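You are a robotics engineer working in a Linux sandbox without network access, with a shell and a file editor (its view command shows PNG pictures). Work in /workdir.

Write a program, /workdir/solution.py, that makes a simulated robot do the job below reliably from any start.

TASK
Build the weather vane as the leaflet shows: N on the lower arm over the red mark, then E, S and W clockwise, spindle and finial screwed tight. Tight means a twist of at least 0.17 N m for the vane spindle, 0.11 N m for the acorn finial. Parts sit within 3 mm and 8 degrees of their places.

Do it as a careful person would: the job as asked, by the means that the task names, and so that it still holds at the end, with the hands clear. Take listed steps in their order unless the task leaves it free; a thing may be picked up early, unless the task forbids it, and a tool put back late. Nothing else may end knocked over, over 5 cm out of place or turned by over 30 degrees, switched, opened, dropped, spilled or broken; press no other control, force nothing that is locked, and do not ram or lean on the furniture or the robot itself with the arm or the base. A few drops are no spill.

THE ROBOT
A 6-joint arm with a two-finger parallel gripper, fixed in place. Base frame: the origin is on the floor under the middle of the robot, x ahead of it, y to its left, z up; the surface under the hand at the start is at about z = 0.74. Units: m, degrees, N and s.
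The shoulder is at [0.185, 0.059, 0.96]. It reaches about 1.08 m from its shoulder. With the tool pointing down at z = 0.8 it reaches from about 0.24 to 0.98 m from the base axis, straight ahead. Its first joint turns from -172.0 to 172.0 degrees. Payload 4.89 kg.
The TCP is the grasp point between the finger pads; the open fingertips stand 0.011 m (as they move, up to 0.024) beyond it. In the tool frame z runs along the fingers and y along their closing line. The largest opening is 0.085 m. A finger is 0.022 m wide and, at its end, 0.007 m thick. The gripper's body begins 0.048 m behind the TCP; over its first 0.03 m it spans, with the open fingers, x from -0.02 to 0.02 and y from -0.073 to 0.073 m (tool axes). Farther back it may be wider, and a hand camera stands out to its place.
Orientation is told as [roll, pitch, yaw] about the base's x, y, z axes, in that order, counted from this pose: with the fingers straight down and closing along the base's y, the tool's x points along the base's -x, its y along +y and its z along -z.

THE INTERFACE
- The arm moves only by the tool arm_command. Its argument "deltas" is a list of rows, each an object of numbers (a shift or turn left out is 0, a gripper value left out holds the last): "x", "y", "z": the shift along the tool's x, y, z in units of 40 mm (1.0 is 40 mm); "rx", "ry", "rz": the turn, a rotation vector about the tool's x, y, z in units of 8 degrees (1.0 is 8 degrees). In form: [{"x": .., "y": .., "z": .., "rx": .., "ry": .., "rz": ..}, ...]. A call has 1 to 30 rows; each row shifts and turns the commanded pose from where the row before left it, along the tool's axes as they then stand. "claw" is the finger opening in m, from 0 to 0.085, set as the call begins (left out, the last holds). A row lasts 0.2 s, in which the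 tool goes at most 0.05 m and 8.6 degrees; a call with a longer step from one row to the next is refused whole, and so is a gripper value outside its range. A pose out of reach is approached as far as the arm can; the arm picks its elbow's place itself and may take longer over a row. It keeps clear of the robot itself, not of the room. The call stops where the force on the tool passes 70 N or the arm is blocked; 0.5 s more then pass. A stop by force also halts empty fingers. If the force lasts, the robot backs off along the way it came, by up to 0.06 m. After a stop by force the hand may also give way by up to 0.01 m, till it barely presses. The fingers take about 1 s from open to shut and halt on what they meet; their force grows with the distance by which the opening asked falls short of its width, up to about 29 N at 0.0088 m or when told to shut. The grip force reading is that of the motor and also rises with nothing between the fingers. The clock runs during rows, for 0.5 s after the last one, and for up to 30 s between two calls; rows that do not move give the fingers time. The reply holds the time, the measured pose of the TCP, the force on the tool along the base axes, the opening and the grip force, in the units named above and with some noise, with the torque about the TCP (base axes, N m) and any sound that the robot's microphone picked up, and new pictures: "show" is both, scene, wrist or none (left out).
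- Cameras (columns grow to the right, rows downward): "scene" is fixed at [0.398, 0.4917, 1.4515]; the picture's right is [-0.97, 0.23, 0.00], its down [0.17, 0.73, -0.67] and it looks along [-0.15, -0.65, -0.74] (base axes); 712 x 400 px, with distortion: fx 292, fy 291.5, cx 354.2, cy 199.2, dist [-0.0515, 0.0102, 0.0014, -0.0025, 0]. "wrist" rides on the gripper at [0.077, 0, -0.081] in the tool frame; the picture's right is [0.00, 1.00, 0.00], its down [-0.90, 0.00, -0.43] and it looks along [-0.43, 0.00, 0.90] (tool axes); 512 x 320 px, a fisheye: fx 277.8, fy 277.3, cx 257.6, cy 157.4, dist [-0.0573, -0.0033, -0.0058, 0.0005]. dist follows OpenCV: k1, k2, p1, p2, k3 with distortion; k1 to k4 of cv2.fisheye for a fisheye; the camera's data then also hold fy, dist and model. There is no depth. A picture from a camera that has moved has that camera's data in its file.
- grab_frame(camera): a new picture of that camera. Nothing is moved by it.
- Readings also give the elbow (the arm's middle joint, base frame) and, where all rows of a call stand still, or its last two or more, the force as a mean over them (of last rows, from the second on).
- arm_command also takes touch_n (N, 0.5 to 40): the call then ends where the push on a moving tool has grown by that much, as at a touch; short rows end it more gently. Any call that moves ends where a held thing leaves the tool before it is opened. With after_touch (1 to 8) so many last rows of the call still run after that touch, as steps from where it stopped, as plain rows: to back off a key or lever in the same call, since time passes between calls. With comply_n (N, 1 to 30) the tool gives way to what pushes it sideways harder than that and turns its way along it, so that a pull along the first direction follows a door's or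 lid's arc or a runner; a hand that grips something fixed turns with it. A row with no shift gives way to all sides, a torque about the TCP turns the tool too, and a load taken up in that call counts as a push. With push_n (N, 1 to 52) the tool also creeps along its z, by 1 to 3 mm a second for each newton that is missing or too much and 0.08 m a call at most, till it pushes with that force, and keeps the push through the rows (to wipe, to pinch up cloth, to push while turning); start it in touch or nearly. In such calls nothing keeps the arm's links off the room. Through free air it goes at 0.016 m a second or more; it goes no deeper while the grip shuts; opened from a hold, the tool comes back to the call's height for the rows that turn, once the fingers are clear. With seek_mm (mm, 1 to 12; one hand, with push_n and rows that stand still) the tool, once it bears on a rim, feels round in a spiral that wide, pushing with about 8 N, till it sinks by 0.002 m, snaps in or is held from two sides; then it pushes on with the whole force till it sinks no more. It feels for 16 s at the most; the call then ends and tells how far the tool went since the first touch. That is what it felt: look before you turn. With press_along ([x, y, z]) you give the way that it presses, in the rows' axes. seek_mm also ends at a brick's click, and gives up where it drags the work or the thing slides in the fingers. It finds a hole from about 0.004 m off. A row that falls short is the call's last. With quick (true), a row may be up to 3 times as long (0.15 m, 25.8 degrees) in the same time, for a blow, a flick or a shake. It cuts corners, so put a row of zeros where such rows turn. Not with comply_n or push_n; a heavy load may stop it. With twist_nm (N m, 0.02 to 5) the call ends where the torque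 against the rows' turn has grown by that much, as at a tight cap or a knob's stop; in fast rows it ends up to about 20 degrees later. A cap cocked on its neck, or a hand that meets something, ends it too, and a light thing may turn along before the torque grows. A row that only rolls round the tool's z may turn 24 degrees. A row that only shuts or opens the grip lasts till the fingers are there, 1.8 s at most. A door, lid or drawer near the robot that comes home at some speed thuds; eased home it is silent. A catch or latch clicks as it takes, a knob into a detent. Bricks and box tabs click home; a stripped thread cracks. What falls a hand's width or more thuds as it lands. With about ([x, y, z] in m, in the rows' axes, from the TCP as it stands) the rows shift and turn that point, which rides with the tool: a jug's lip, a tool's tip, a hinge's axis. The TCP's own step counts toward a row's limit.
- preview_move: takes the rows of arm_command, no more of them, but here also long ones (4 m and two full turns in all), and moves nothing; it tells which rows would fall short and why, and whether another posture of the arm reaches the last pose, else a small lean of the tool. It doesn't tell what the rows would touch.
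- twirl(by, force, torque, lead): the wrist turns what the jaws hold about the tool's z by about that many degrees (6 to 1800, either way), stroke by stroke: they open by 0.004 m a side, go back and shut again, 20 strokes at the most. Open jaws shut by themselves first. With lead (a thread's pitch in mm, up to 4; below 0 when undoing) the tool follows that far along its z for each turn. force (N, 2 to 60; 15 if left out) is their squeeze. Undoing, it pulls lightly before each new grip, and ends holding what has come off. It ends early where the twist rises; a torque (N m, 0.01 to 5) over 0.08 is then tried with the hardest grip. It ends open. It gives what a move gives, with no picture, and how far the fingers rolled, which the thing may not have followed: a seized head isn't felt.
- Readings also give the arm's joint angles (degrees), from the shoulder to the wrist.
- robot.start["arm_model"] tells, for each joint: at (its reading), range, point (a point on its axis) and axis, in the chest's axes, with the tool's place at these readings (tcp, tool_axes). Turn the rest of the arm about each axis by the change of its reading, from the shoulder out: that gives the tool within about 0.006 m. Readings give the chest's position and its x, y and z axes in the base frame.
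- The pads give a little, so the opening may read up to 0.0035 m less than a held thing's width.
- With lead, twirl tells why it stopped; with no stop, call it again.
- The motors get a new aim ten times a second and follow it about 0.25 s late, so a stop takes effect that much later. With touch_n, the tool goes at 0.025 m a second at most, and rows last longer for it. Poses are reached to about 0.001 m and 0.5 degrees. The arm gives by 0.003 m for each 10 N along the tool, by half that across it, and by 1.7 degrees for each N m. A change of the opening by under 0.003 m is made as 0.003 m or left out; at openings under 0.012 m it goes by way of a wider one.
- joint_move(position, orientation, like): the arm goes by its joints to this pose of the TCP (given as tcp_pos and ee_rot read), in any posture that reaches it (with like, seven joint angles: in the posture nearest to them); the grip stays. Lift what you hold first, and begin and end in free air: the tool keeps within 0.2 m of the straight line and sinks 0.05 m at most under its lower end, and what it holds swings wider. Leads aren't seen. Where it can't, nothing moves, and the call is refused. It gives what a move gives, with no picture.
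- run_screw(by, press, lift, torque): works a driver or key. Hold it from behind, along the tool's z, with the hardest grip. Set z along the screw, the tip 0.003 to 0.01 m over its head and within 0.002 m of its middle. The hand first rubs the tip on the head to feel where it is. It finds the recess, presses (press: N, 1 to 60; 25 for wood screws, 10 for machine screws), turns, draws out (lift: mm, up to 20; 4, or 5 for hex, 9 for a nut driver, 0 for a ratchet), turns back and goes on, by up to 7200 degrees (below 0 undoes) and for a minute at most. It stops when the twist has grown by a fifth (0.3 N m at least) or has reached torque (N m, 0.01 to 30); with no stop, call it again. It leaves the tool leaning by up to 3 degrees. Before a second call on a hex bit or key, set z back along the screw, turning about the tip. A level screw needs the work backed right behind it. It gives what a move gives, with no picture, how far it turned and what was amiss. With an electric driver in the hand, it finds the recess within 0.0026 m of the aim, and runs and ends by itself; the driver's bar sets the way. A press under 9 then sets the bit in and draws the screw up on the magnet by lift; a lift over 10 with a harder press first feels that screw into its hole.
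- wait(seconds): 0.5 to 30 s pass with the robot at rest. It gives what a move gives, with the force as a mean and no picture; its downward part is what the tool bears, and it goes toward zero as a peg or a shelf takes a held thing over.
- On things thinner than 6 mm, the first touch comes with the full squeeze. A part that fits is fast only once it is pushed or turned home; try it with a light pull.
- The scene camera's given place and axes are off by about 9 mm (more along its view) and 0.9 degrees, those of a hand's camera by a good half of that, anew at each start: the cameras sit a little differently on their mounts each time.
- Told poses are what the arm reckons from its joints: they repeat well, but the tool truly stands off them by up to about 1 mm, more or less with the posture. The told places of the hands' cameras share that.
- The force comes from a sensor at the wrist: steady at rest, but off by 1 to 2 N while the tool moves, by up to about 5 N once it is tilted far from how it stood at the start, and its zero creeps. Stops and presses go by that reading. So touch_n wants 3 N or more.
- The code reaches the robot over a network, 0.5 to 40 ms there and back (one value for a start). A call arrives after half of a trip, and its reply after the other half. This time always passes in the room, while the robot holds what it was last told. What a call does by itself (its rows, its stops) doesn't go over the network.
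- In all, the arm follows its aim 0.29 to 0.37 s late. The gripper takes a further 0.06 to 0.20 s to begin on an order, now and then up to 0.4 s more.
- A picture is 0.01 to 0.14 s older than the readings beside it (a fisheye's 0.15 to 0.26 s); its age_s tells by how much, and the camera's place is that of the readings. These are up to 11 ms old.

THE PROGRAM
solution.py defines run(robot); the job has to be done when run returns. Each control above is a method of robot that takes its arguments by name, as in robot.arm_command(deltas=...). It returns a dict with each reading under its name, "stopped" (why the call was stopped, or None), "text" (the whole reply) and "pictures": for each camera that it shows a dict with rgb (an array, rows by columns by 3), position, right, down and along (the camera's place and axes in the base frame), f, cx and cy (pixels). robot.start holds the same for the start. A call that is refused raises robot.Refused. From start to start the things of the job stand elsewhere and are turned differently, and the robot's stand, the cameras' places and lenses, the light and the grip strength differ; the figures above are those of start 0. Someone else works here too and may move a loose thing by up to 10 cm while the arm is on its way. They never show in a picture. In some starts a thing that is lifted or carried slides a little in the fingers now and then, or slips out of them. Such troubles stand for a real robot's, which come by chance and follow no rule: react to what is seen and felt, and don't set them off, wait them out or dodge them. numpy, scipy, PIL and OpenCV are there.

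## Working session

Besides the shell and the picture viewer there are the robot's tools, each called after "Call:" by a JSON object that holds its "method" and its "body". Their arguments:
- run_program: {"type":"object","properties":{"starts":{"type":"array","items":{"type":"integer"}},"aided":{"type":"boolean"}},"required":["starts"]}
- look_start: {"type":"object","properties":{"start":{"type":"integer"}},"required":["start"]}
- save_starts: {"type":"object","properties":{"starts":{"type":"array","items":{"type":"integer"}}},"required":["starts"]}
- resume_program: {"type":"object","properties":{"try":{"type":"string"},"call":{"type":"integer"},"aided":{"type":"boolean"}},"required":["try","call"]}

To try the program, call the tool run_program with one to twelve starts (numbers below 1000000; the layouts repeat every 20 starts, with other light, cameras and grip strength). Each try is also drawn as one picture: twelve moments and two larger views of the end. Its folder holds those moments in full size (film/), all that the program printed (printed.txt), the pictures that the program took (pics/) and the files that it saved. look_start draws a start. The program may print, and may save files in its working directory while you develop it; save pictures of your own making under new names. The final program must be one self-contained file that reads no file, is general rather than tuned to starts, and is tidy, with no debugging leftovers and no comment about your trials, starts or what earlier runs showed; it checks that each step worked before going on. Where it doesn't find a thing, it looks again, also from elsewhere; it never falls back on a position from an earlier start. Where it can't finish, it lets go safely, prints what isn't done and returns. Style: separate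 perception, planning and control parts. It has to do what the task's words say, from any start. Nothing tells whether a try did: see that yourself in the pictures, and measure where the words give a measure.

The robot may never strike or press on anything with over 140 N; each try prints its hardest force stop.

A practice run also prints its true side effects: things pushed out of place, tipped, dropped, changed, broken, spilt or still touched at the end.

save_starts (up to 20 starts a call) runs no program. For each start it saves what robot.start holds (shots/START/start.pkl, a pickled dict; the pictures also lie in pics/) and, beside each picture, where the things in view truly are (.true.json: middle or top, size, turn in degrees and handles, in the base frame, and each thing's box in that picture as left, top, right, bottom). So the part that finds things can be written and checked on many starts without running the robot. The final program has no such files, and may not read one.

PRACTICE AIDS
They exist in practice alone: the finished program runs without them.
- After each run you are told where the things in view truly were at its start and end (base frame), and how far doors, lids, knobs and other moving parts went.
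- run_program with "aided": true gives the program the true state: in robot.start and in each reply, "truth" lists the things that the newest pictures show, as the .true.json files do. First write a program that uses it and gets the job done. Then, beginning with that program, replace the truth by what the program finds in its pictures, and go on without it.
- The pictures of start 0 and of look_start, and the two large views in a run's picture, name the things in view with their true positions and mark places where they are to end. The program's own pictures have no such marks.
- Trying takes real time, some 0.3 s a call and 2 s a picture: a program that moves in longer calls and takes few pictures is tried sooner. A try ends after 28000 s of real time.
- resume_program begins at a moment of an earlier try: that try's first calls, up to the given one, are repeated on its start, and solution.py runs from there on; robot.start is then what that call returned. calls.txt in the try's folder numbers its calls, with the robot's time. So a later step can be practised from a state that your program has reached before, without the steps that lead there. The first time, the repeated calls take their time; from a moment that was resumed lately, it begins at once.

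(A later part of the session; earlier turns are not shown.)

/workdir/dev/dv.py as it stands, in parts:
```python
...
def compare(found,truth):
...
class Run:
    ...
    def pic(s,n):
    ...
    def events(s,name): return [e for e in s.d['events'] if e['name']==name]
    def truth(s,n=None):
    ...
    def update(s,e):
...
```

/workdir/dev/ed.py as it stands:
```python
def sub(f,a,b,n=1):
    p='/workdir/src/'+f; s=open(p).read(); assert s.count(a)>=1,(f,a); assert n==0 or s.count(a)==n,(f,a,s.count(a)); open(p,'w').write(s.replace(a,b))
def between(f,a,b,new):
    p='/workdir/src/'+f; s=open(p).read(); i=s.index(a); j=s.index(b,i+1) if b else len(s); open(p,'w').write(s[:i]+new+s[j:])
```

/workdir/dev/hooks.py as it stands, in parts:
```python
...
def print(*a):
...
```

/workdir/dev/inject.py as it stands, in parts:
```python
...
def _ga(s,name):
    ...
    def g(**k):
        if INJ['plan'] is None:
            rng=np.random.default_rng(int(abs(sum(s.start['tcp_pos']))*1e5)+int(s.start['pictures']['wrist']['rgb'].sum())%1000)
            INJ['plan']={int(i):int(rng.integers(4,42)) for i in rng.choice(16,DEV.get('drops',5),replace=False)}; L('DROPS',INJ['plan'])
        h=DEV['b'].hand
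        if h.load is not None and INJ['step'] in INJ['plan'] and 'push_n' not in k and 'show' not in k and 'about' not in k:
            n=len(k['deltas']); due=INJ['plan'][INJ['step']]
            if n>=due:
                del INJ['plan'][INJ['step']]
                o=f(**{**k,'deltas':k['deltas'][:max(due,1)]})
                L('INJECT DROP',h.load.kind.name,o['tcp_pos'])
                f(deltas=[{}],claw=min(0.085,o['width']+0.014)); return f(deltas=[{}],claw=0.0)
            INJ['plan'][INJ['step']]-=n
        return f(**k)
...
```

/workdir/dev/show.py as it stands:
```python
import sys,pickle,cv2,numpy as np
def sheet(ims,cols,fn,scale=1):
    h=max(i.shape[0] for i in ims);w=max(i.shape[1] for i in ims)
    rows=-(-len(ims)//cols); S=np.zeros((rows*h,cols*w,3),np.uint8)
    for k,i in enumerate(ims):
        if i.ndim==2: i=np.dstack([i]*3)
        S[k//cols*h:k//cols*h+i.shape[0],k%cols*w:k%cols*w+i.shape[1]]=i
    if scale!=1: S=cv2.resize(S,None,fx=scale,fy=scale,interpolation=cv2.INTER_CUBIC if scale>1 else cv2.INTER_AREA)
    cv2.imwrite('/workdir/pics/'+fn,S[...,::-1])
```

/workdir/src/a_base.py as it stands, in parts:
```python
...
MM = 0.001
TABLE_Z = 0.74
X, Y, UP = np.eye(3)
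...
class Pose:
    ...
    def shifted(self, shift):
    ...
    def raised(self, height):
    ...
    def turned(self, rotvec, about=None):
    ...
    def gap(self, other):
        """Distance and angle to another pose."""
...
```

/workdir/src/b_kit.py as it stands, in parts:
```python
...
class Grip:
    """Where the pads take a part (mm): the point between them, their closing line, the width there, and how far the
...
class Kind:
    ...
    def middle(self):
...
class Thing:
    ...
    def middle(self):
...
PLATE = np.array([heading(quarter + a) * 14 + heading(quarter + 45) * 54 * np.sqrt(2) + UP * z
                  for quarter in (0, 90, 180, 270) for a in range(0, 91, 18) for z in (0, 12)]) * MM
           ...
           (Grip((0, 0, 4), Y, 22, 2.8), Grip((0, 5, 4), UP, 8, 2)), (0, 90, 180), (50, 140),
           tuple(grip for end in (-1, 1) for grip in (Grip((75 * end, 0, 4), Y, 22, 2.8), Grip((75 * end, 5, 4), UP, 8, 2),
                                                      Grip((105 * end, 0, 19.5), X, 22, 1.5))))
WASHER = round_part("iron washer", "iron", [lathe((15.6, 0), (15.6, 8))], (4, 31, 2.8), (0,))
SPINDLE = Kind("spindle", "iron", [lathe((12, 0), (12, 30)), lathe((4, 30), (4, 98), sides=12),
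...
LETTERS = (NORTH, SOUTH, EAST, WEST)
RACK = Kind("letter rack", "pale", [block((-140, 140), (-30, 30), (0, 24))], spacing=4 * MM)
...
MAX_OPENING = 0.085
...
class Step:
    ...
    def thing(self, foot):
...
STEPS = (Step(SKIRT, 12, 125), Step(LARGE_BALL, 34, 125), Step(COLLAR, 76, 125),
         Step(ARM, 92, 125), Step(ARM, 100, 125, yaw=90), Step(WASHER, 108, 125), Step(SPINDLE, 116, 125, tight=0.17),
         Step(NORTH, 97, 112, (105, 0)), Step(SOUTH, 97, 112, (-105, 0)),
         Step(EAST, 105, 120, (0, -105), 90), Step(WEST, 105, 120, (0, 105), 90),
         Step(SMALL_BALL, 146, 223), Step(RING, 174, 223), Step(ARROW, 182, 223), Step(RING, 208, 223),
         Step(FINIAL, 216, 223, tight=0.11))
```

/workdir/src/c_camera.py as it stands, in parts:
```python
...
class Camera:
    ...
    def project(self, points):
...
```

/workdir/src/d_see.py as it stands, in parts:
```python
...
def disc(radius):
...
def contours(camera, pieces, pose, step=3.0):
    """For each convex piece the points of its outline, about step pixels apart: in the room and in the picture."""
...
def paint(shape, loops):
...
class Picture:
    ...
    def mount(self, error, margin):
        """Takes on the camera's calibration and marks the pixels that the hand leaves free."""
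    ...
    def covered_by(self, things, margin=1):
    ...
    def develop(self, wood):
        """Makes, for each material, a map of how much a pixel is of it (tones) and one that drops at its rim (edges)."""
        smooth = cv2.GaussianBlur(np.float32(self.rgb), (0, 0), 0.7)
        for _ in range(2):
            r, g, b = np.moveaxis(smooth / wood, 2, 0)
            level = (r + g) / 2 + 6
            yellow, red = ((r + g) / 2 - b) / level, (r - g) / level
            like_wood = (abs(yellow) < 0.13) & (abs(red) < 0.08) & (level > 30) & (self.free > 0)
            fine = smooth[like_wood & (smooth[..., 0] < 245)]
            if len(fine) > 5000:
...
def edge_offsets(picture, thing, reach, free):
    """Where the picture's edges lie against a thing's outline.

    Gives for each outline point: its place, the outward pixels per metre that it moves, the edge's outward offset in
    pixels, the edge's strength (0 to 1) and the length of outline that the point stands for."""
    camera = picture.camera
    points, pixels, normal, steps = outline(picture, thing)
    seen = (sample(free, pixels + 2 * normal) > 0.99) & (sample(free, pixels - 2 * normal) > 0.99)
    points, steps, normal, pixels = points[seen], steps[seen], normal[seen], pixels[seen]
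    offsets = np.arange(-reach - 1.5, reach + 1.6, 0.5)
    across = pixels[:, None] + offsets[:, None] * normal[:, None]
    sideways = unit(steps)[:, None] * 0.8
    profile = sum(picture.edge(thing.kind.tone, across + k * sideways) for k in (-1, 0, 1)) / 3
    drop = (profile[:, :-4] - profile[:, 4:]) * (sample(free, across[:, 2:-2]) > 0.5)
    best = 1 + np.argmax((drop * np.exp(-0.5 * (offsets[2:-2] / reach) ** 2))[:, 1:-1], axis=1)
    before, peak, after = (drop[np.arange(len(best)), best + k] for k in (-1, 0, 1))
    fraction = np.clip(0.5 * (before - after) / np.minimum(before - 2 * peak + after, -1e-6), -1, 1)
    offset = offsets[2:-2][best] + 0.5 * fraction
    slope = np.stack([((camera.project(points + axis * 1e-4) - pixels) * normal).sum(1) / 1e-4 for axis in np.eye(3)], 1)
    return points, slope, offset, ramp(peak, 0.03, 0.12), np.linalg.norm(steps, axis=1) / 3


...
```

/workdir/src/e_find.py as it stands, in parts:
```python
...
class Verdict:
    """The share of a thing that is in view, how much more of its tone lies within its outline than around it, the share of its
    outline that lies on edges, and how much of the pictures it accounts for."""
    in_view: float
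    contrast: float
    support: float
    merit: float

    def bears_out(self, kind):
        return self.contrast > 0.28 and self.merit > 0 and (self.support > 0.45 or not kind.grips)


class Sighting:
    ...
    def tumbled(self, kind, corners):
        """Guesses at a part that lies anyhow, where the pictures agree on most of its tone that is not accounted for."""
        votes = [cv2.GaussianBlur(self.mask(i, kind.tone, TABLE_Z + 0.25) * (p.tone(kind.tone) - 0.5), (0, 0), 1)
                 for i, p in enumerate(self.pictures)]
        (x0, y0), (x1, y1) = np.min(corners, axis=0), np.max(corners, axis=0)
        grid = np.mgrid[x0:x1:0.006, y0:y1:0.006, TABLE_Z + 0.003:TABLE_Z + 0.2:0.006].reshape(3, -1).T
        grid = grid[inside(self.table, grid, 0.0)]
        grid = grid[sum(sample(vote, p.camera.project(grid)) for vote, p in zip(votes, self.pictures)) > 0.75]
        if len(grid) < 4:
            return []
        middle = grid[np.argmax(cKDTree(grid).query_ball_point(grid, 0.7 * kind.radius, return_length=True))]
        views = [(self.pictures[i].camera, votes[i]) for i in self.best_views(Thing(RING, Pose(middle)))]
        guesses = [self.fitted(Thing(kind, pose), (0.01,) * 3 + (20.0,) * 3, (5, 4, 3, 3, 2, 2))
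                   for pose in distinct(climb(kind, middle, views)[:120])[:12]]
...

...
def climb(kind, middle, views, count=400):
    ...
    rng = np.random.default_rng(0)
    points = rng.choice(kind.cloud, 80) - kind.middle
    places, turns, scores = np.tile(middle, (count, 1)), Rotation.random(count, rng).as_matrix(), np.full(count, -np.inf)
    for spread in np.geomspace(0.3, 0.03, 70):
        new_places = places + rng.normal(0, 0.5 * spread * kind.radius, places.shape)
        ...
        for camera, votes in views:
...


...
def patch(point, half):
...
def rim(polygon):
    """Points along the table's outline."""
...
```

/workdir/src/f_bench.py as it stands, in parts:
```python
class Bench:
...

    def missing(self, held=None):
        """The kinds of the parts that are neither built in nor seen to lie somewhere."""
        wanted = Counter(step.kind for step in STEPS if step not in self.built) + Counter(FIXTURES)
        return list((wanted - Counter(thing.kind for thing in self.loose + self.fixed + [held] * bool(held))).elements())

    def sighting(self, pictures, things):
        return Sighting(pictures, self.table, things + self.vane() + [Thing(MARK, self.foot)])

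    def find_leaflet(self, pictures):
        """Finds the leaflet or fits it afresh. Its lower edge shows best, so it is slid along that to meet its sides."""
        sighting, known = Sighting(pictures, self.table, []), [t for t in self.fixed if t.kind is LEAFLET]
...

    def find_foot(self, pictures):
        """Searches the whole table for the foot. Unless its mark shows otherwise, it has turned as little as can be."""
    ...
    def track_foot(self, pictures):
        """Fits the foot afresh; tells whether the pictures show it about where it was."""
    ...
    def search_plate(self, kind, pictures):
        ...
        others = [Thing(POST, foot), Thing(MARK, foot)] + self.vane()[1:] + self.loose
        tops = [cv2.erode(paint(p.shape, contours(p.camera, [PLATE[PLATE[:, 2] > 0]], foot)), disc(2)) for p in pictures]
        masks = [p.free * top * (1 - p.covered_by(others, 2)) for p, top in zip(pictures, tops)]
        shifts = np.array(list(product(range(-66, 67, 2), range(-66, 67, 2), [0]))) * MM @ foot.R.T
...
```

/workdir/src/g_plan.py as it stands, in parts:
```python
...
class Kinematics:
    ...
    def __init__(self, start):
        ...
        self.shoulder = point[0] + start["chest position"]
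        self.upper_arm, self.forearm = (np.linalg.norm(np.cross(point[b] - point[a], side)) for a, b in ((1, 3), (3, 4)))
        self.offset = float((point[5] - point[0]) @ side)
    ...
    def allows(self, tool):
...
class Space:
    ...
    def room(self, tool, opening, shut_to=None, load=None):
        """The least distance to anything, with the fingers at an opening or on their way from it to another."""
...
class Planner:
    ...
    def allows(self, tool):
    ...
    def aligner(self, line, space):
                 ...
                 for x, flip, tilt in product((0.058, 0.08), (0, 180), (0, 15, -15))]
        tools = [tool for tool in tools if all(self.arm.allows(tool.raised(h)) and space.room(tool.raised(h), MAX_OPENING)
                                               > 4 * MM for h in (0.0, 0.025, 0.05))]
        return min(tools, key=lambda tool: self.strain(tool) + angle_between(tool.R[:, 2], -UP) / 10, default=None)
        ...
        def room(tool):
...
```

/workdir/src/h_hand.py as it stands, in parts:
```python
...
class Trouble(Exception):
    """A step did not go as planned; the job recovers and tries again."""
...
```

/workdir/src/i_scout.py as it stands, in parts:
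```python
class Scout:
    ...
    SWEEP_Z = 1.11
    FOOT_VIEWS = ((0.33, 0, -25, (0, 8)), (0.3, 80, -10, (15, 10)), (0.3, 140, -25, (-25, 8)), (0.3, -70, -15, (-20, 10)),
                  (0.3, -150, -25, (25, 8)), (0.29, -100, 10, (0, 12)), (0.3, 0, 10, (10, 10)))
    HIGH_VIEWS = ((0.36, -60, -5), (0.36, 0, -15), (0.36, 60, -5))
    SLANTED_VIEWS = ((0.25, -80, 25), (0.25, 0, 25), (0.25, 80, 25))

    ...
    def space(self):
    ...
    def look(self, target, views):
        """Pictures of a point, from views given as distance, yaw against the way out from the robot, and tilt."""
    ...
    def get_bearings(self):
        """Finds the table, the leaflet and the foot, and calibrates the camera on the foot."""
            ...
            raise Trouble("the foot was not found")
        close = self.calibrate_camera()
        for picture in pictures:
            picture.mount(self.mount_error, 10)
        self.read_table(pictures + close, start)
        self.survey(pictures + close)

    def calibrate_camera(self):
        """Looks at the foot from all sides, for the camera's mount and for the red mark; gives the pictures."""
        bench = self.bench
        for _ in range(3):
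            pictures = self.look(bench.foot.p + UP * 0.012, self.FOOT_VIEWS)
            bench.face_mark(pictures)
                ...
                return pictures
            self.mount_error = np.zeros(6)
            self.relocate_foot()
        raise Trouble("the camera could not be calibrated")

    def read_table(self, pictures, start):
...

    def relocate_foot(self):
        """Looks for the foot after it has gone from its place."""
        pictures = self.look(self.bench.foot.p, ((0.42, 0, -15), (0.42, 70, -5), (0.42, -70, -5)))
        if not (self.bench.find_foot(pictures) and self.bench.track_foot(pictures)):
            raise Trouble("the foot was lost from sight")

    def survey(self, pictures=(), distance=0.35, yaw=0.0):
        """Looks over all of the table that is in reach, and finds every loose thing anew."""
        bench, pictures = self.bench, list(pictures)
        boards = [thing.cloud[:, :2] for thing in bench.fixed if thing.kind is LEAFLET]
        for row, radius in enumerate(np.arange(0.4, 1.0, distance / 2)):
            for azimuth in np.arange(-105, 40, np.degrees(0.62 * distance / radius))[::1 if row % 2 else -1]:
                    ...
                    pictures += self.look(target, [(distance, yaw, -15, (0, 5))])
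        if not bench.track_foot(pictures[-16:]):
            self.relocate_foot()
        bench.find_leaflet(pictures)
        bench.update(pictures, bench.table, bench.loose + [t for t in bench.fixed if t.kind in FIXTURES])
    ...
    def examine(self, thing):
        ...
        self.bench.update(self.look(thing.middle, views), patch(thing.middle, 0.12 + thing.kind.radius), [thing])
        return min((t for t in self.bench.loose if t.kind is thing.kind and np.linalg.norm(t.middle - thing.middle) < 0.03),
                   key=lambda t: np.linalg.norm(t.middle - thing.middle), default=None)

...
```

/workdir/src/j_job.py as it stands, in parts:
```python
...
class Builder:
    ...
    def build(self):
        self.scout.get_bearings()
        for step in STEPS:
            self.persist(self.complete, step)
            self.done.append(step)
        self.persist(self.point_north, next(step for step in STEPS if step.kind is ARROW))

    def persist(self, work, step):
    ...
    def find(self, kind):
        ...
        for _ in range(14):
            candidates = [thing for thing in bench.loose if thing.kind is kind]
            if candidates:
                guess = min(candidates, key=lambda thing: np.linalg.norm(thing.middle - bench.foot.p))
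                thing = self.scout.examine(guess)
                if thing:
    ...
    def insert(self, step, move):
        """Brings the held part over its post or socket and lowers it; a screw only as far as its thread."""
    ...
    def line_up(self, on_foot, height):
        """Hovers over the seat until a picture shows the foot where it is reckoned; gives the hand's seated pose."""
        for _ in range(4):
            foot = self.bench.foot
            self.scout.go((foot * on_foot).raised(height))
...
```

```bash
cd /workdir && export OMP_NUM_THREADS=1 && python - <<'EOF'
import sys; sys.path.insert(0,'dev')
from ed import *
sub('e_find.py','''            if propped and np.median(abs(thing.cloud - level.cloud)[:, 2]) > 3 * MM \\
                    and thing.middle[2] > level.middle[2] - 8 * MM * (thing.pose.gap(level.pose)[1] > 15):
                return thing
''','''            steep = thing.pose.gap(level.pose)[1] > 15
            possible = thing.bottom > TABLE_Z - 4 * MM if steep else thing.middle[2] > level.middle[2]
            if propped and possible and np.median(abs(thing.cloud - level.cloud)[:, 2]) > 3 * MM:
                return thing
''')
sub('i_scout.py','''    SLANTED_VIEWS =''','''    WIDE_VIEWS = ((0.42, 0, -15), (0.42, 70, -5), (0.42, -70, -5))
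    SLANTED_VIEWS =''')
sub('i_scout.py','''        close = self.calibrate_camera()
        for picture in pictures:
            picture.mount(self.mount_error, 10)
        self.read_table(pictures + close, start)
        self.survey(pictures + close)
''','''        foot, close = bench.foot, self.calibrate_camera()
        for picture in pictures:
            picture.mount(self.mount_error, 10)
        self.read_table(pictures + close, start)
        self.survey(pictures + close if foot.gap(bench.foot)[0] < 0.03 else close)
''')
sub('i_scout.py','''        for _ in range(3):
            pictures = self.look(bench.foot.p + UP * 0.012, self.FOOT_VIEWS)''','''        for _ in range(4):
            pictures = self.look(bench.foot.p + UP * 0.012, self.FOOT_VIEWS)''')
sub('i_scout.py','''            self.mount_error = np.zeros(6)
            self.relocate_foot()
''','''            self.mount_error = np.zeros(6)
            bench.find_foot(self.look(bench.foot.p, self.WIDE_VIEWS))
''')
between('i_scout.py','    def relocate_foot','    def survey','''    def relocate_foot(self):
        """Looks for the foot after it has gone from its place; gives how far it went."""
        bench, foot = self.bench, self.bench.foot
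        for views in (self.WIDE_VIEWS, self.HIGH_VIEWS):
            pictures = self.look(bench.foot.p, views)
            if bench.find_foot(pictures) and bench.track_foot(pictures):
                return foot.gap(bench.foot)[0]
            bench.foot = foot
        raise Trouble("the foot was lost from sight")

''')
sub('i_scout.py','''        if not bench.track_foot(pictures[-16:]):
            self.relocate_foot()
        bench.find_leaflet''','''        if not bench.track_foot(pictures[-16:]) and self.relocate_foot() > 0.03:
            return self.survey((), distance, yaw)
        bench.find_leaflet''')
EOF
cd dev; python x21.py;  cat > x24.py <<'EOF'
from dv import *
# relocate the foot under a partly built vane
for name in sys.argv[1:]:
    r=Run(name); out=[]
    for e in r.events('seen_on_vane'):
        b=r.bench(e['state']); P=[r.pic(n) for n in e['args'][1]]; true=b.foot
        b.foot=true.shifted((0.06,-0.05,0)).turned(UP*20)
        t0=time.time(); a=b.find_foot(P); c=a and b.track_foot(P); d,ang=b.foot.gap(true)
        out.append(f"{len(b.built)}:{'' if c else 'FAIL'}{d*1000:.1f}/{ang:.0f}")
    print(name,' '.join(out))
EOF
python x24.py 023_start4 023_start7 023_start13 023_start15
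```

```text
024_start18 402 3 [('[-2. -3.  1.] y-50/-49 l39/49', np.float64(0.93))] [] 2.4
024_start18 406 2 [('[-2. -1.  2.] y-50/-49 l42/49', np.float64(0.94))] [] 1.2
024_start18 412 3 [('[-2. -2.  1.] y-50/-49 l41/49', np.float64(0.97))] [] 1.9
024_start18 416 2 [('[-2. -1.  1.] y-49/-49 l42/49', np.float64(0.95))] [] 1.3
024_start9 462 3 [] ['letter W'] 1.3
024_start9 468 3 [] ['letter W'] 1.2
024_start9 474 3 [] ['letter W'] 1.3
024_start9 506 16 [('[-0. -0.  0.] y-136/-135 l0/0', np.float64(0.82))] [] 7.8
024_start8 304 3 [('[-235.  -96.  -53.] y-99/-112 l90/0', np.float64(0.56))] [] 0.3
024_start8 308 2 [] ['spindle'] 0.2
024_start8 314 3 [] ['spindle'] 0.3
024_start8 320 3 [('[-185. -132.  -49.] y3/-112 l93/0', np.float64(0.63))] [] 0.9
023_start4 1:0.7/0 2:0.7/0 3:0.7/0 4:0.7/0 5:0.7/0 7:0.7/0 8:0.7/0 9:0.7/0 10:0.7/0 11:0.7/0 12:0.8/0 13:0.8/0 14:0.8/0 15:0.7/0 16:0.7/0 16:0.8/0
023_start7 1:0.4/0 2:0.5/0 3:0.4/0 4:0.4/0 5:0.4/0 7:0.4/0 8:0.4/0 9:0.4/0 10:0.4/0 11:0.4/0 12:0.4/0 13:0.4/0 14:0.5/0 15:0.4/0 16:0.4/0 16:0.5/0
023_start13 1:0.4/0 2:0.4/0 3:0.4/0 4:0.4/0 5:0.4/0 7:0.5/0 8:0.4/0 9:0.4/0 10:0.4/0 11:0.4/0 12:0.5/0 13:0.5/0 14:0.4/0 15:0.4/0 16:0.4/0 16:0.5/0 16:0.4/0
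023_start15 1:0.1/0 2:0.1/0 3:0.1/0 4:0.1/0 5:0.1/0 7:0.1/0 8:0.1/0 9:0.1/0 10:0.1/0 11:0.1/0 12:0.1/0 13:0.1/0 14:0.1/0 15:0.3/0 16:0.1/0 16:0.1/0
```

```bash
cd /workdir && export OMP_NUM_THREADS=1 && python - <<'EOF'
import sys; sys.path.insert(0,'dev')
from ed import *
sub('j_job.py','''        self.scout.get_bearings()
        for step in STEPS:''','''        try:
            self.scout.get_bearings()
        except Trouble as trouble:
            print(f"Looking over the table: {trouble}.")
            self.scout.get_bearings()
        for step in STEPS:''')
EOF
cd dev; (python x9.py 023_start4 023_start7 023_start13 023_start15 023_start14 023_start3 023_start5 023_start18 | grep -v -E "rack|peg|cradle" > /tmp/a.txt &  python x9.py 024_start1 024_start10 024_start18 024_start2 024_start8 024_start9 021_start12 021_start19 021_start17| grep -v -E "rack|peg|cradle" > /tmp/b.txt; wait); cat /tmp/a.txt /tmp/b.txt
```

```text
023_start4 19s missing []
    ['finial:?f0.00']
023_start7 22s missing ['letter E']
    ['finial:?f0.00', '**letter S:[153. 143.   1.] y0 l0/0 f0.00']
023_start13 18s missing []
    ['finial:?f0.00']
023_start15 21s missing []
    ['finial:?f0.00']
023_start14 17s missing []
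    ['finial:?f0.00']
023_start3 18s missing []
    ['finial:?f0.00']
023_start5 16s missing []
    ['finial:?f0.00']
023_start18 16s missing []
    ['finial:?f0.00']
024_start1 18s missing []
    []
024_start10 18s missing []
    []
024_start18 17s missing []
    ['finial:?f0.00']
024_start2 17s missing []
    ['finial:?f0.00']
024_start8 14s missing []
    ['finial:?f0.00']
024_start9 27s missing ['letter N', 'letter E', 'letter W']
    ['**letter S:[151. 147.   1.] y1 l0/0 f0.00']
021_start12 17s missing []
    []
021_start19 16s missing []
    ['finial:?f0.00']
021_start17 13s missing []
    []
```

```bash
cd /workdir/dev && export OMP_NUM_THREADS=1 && python x19.py 023_start4 023_start7 023_start13 023_start15 023_start14 023_start3 023_start5 023_start18 024_start10 021_start12 021_start17; awk 'length>120{print FILENAME":"FNR": "length}' ../src/*.py
```

```text
023_start4 83[?] 83:13.6/0.94 115:9.0/0.68 | 0[?] 
023_start7 83[?] 83:9.5/0.88 115:6.8/0.68 | 0[?] 
023_start13 83[?] 83:13.0/0.93 115:9.8/0.74 | 83[?] 83:13.1/0.93 115:9.0/0.69 | 0[?] 
023_start15 83[?] 83:13.8/0.96 115:9.6/0.70 | 83[?] 83:13.2/0.93 115:8.8/0.67 | 0[?] 
023_start14 83[?] 83:13.0/0.92 115:9.5/0.70 | 0[?] 
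023_start3 83[?] 83:11.6/0.92 115:8.6/0.70 | 0[?] 
023_start5 83[?] 83:13.2/0.93 115:9.9/0.72 | 0[?] 
023_start18 83[?] 83:13.3/0.94 115:10.1/0.75 | 83[?] 83:13.2/0.93 115:10.1/0.74 | 83[?] 83:13.2/0.93 115:9.8/0.72 | 83[?] 83:13.4/0.95 115:10.0/0.73 | 83[?] 83:13.1/0.93 115:9.9/0.74 | 83[?] 83:13.3/0.94 115:10.0/0.74 | 83[?] 83:13.3/0.93 115:9.9/0.73 | 83[?] 83:13.5/0.95 115:10.0/0.73
024_start10 83[83] 83:13.0/0.95 115:8.2/0.66 | 83[83] 83:13.2/0.95 115:8.4/0.64 | 115[115] 83:8.6/0.68 115:13.3/0.97 | 115[115] 83:8.6/0.68 115:12.8/0.94 | 115[115] 83:9.0/0.71 115:13.2/0.96 | 115[115] 83:9.0/0.71 115:13.3/0.96 | 115[115] 83:8.9/0.69 115:13.0/0.95 | 115[115] 83:9.0/0.72 115:13.2/0.97 | 115[115] 83:8.3/0.66 115:12.9/0.95 | 115[115] 83:8.4/0.66 115:12.7/0.93 | 115[115] 83:8.7/0.70 115:13.1/0.96 | 115[115] 83:8.7/0.68 115:12.9/0.94 | 115[115] 83:8.4/0.66 115:12.9/0.94 | 115[115] 83:8.5/0.68 115:13.2/0.96 | 115[115] 83:8.8/0.69 115:13.2/0.97 | 115[115] 83:8.7/0.70 115:13.1/0.96 | 115[115] 83:9.0/0.71 115:13.2/0.96 | 115[115] 83:8.7/0.69 115:13.1/0.96 | 83[83] 83:13.3/0.95 115:8.4/0.66 | 0[0] 
021_start12 83[83] 83:13.8/0.96 115:8.4/0.61 | 0[0] 
021_start17 83[83] 83:13.8/0.96 115:9.0/0.66 | 83[83] 83:13.4/0.94 115:8.6/0.64 | 83[83] 83:13.5/0.93 115:9.4/0.69 | 0[0] 
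../src/b_kit.py:157: 123
../src/d_see.py:75: 121
../src/d_see.py:170: 121
../src/e_find.py:106: 127
../src/e_find.py:205: 121
../src/e_find.py:270: 121
../src/f_bench.py:20: 121
../src/f_bench.py:26: 121
../src/f_bench.py:89: 121
../src/g_plan.py:16: 121
../src/g_plan.py:274: 122
../src/i_scout.py:6: 122
../src/i_scout.py:152: 124
```

```bash
cd /workdir/dev && export OMP_NUM_THREADS=1 && for r in 023_start7 024_start9; do grep -m3 -E " update " ../runs/$r/log.txt | sed -E 's/.*=> //' ; done; cat > x25.py <<'EOF'
from dv import *
for name in sys.argv[1:]:
    r=Run(name); E=r.events('update'); b,P=r.update(E[0])
    print(name,[ (t.kind.name,round(t.pose.lean)) for t in b.loose if t.kind in LETTERS])
    P=[r.pic(n) for n in E[1]['args'][0]]; rack=[t for t in b.fixed if t.kind is RACK][0]
    near=[t for t in b.loose if t.kind in LETTERS and np.linalg.norm(t.middle - rack.middle) < 0.15]
    b.update(P,patch(rack.middle,0.15),near)
    print([k.name for k in b.missing()],compare([t for t in b.loose if t.kind in LETTERS],r.truth(E[1]['n'])))
EOF
python x25.py 023_start7 024_start9
```

```text
None missing [letter E] (37.6s)
None missing [] (3.3s)
None missing [] (0.2s)
None missing [letter N letter E letter W] (41.7s)
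None missing [] (3.5s)
None missing [] (0.2s)
023_start7 [('letter S', 0), ('letter N', 0), ('letter W', 0)]
[] tter W:0.5 f0.00 | tter N:0.5 f0.00 | tter E:0.5 f0.00 | tter S:0.8 f0.00
024_start9 [('letter S', 0)]
[] tter W:0.5 f0.00 | tter E:0.5 f0.00 | tter N:0.5 f0.00 | tter S:0.5 f0.00
```

```bash
cd /workdir && export OMP_NUM_THREADS=1 && python - <<'EOF'
import sys; sys.path.insert(0,'dev')
from ed import *
sub('b_kit.py','''           tuple(grip for end in (-1, 1) for grip in (Grip((75 * end, 0, 4), Y, 22, 2.8), Grip((75 * end, 5, 4), UP, 8, 2),
                                                      Grip((105 * end, 0, 19.5), X, 22, 1.5))))''','''           tuple(grip for end in (-1, 1) for grip in (
               Grip((75 * end, 0, 4), Y, 22, 2.8), Grip((75 * end, 5, 4), UP, 8, 2),
               Grip((105 * end, 0, 19.5), X, 22, 1.5))))''')
sub('d_see.py','''"""Makes, for each material, a map of how much a pixel is of it (tones) and one that drops at its rim (edges)."""''','''"""Makes two maps for each material: how much a pixel is of it (tones), and one that drops at its rim."""''')
sub('d_see.py','''    slope = np.stack([((camera.project(points + axis * 1e-4) - pixels) * normal).sum(1) / 1e-4 for axis in np.eye(3)], 1)
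''','''    slope = np.stack([((camera.project(points + axis * 1e-4) - pixels) * normal).sum(1) for axis in np.eye(3)], 1) * 1e4
''')
sub('e_find.py','''    """The share of a thing that is in view, how much more of its tone lies within its outline than around it, the share of its
    outline that lies on edges, and how much of the pictures it accounts for."""''','''    """The share of a thing that is in view, how much more of its tone lies within its outline than around it, the
    share of its outline that lies on edges, and how much of the pictures it accounts for."""''')
sub('e_find.py','''"""Guesses at a part that lies anyhow, where the pictures agree on most of its tone that is not accounted for."""''','''"""Guesses at a part that lies anyhow, where the pictures agree on tone that nothing else accounts for."""''')
sub('e_find.py','''    places, turns, scores = np.tile(middle, (count, 1)), Rotation.random(count, rng).as_matrix(), np.full(count, -np.inf)
''','''    places, turns = np.tile(middle, (count, 1)), Rotation.random(count, rng).as_matrix()
    scores = np.full(count, -np.inf)
''')
sub('f_bench.py','''        return list((wanted - Counter(thing.kind for thing in self.loose + self.fixed + [held] * bool(held))).elements())''','''        return list((wanted - Counter(thing.kind for thing in self.loose + self.fixed)).elements())''')
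sub('f_bench.py','def missing(self, held=None)','def missing(self)')
sub('f_bench.py','''"""Finds the leaflet or fits it afresh. Its lower edge shows best, so it is slid along that to meet its sides."""''','''"""Finds the leaflet or fits it afresh. Its lower edge shows best, so it is slid along that to its sides."""''')
sub('f_bench.py','''        tops = [cv2.erode(paint(p.shape, contours(p.camera, [PLATE[PLATE[:, 2] > 0]], foot)), disc(2)) for p in pictures]
        masks = [p.free * top * (1 - p.covered_by(others, 2)) for p, top in zip(pictures, tops)]''','''        tops = [paint(p.shape, contours(p.camera, [PLATE[PLATE[:, 2] > 0]], foot)) for p in pictures]
        masks = [p.free * cv2.erode(top, disc(2)) * (1 - p.covered_by(others, 2)) for p, top in zip(pictures, tops)]''')
sub('g_plan.py','''        self.upper_arm, self.forearm = (np.linalg.norm(np.cross(point[b] - point[a], side)) for a, b in ((1, 3), (3, 4)))''','''        self.upper_arm = np.linalg.norm(np.cross(point[3] - point[1], side))
        self.forearm = np.linalg.norm(np.cross(point[4] - point[3], side))''')
sub('g_plan.py','''        tools = [tool for tool in tools if all(self.arm.allows(tool.raised(h)) and space.room(tool.raised(h), MAX_OPENING)
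                                               > 4 * MM for h in (0.0, 0.025, 0.05))]''','''        tools = [tool for tool in tools if all(self.arm.allows(pose) and space.room(pose, MAX_OPENING) > 4 * MM
                                               for pose in map(tool.raised, (0.0, 0.025, 0.05)))]''')
sub('i_scout.py','''    FOOT_VIEWS = ((0.33, 0, -25, (0, 8)), (0.3, 80, -10, (15, 10)), (0.3, 140, -25, (-25, 8)), (0.3, -70, -15, (-20, 10)),
                  (0.3, -150, -25, (25, 8)), (0.29, -100, 10, (0, 12)), (0.3, 0, 10, (10, 10)))''','''    FOOT_VIEWS = ((0.33, 0, -25, (0, 8)), (0.3, 80, -10, (15, 10)), (0.3, 140, -25, (-25, 8)),
                  (0.3, -70, -15, (-20, 10)), (0.3, -150, -25, (25, 8)), (0.29, -100, 10, (0, 12)),
                  (0.3, 0, 10, (10, 10)))''')
sub('i_scout.py','''        return min((t for t in self.bench.loose if t.kind is thing.kind and np.linalg.norm(t.middle - thing.middle) < 0.03),
                   key=lambda t: np.linalg.norm(t.middle - thing.middle), default=None)''','''        found = self.bench.nearest(thing.kind, thing.middle)
        return found if found and np.linalg.norm(found.middle - thing.middle) < 0.03 else None''')
sub('f_bench.py','''    def sighting(self, pictures''','''    def nearest(self, kind, point):
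        """The loose part of a kind that lies nearest to a point, or None."""
        return min((thing for thing in self.loose if thing.kind is kind),
                   key=lambda thing: np.linalg.norm(thing.middle - point), default=None)

    def sighting(self, pictures''')
sub('j_job.py','''            candidates = [thing for thing in bench.loose if thing.kind is kind]
            if candidates:
                guess = min(candidates, key=lambda thing: np.linalg.norm(thing.middle - bench.foot.p))
                thing''','''            guess = bench.nearest(kind, bench.foot.p)
            if guess:
                thing''')
EOF
grep -n "missing(" src/*.py | grep -v "missing()" ; awk 'length>120{print FILENAME":"FNR": "length}' src/*.py; ./build.sh hooks inject; sed -i "s/DEV.get('drops',5)/DEV.get('drops',3)/" dev/inject.py; ./build.sh hooks inject
```

```text
src/f_bench.py:17:    def missing(self):
2321 solution.py
2321 solution.py
```

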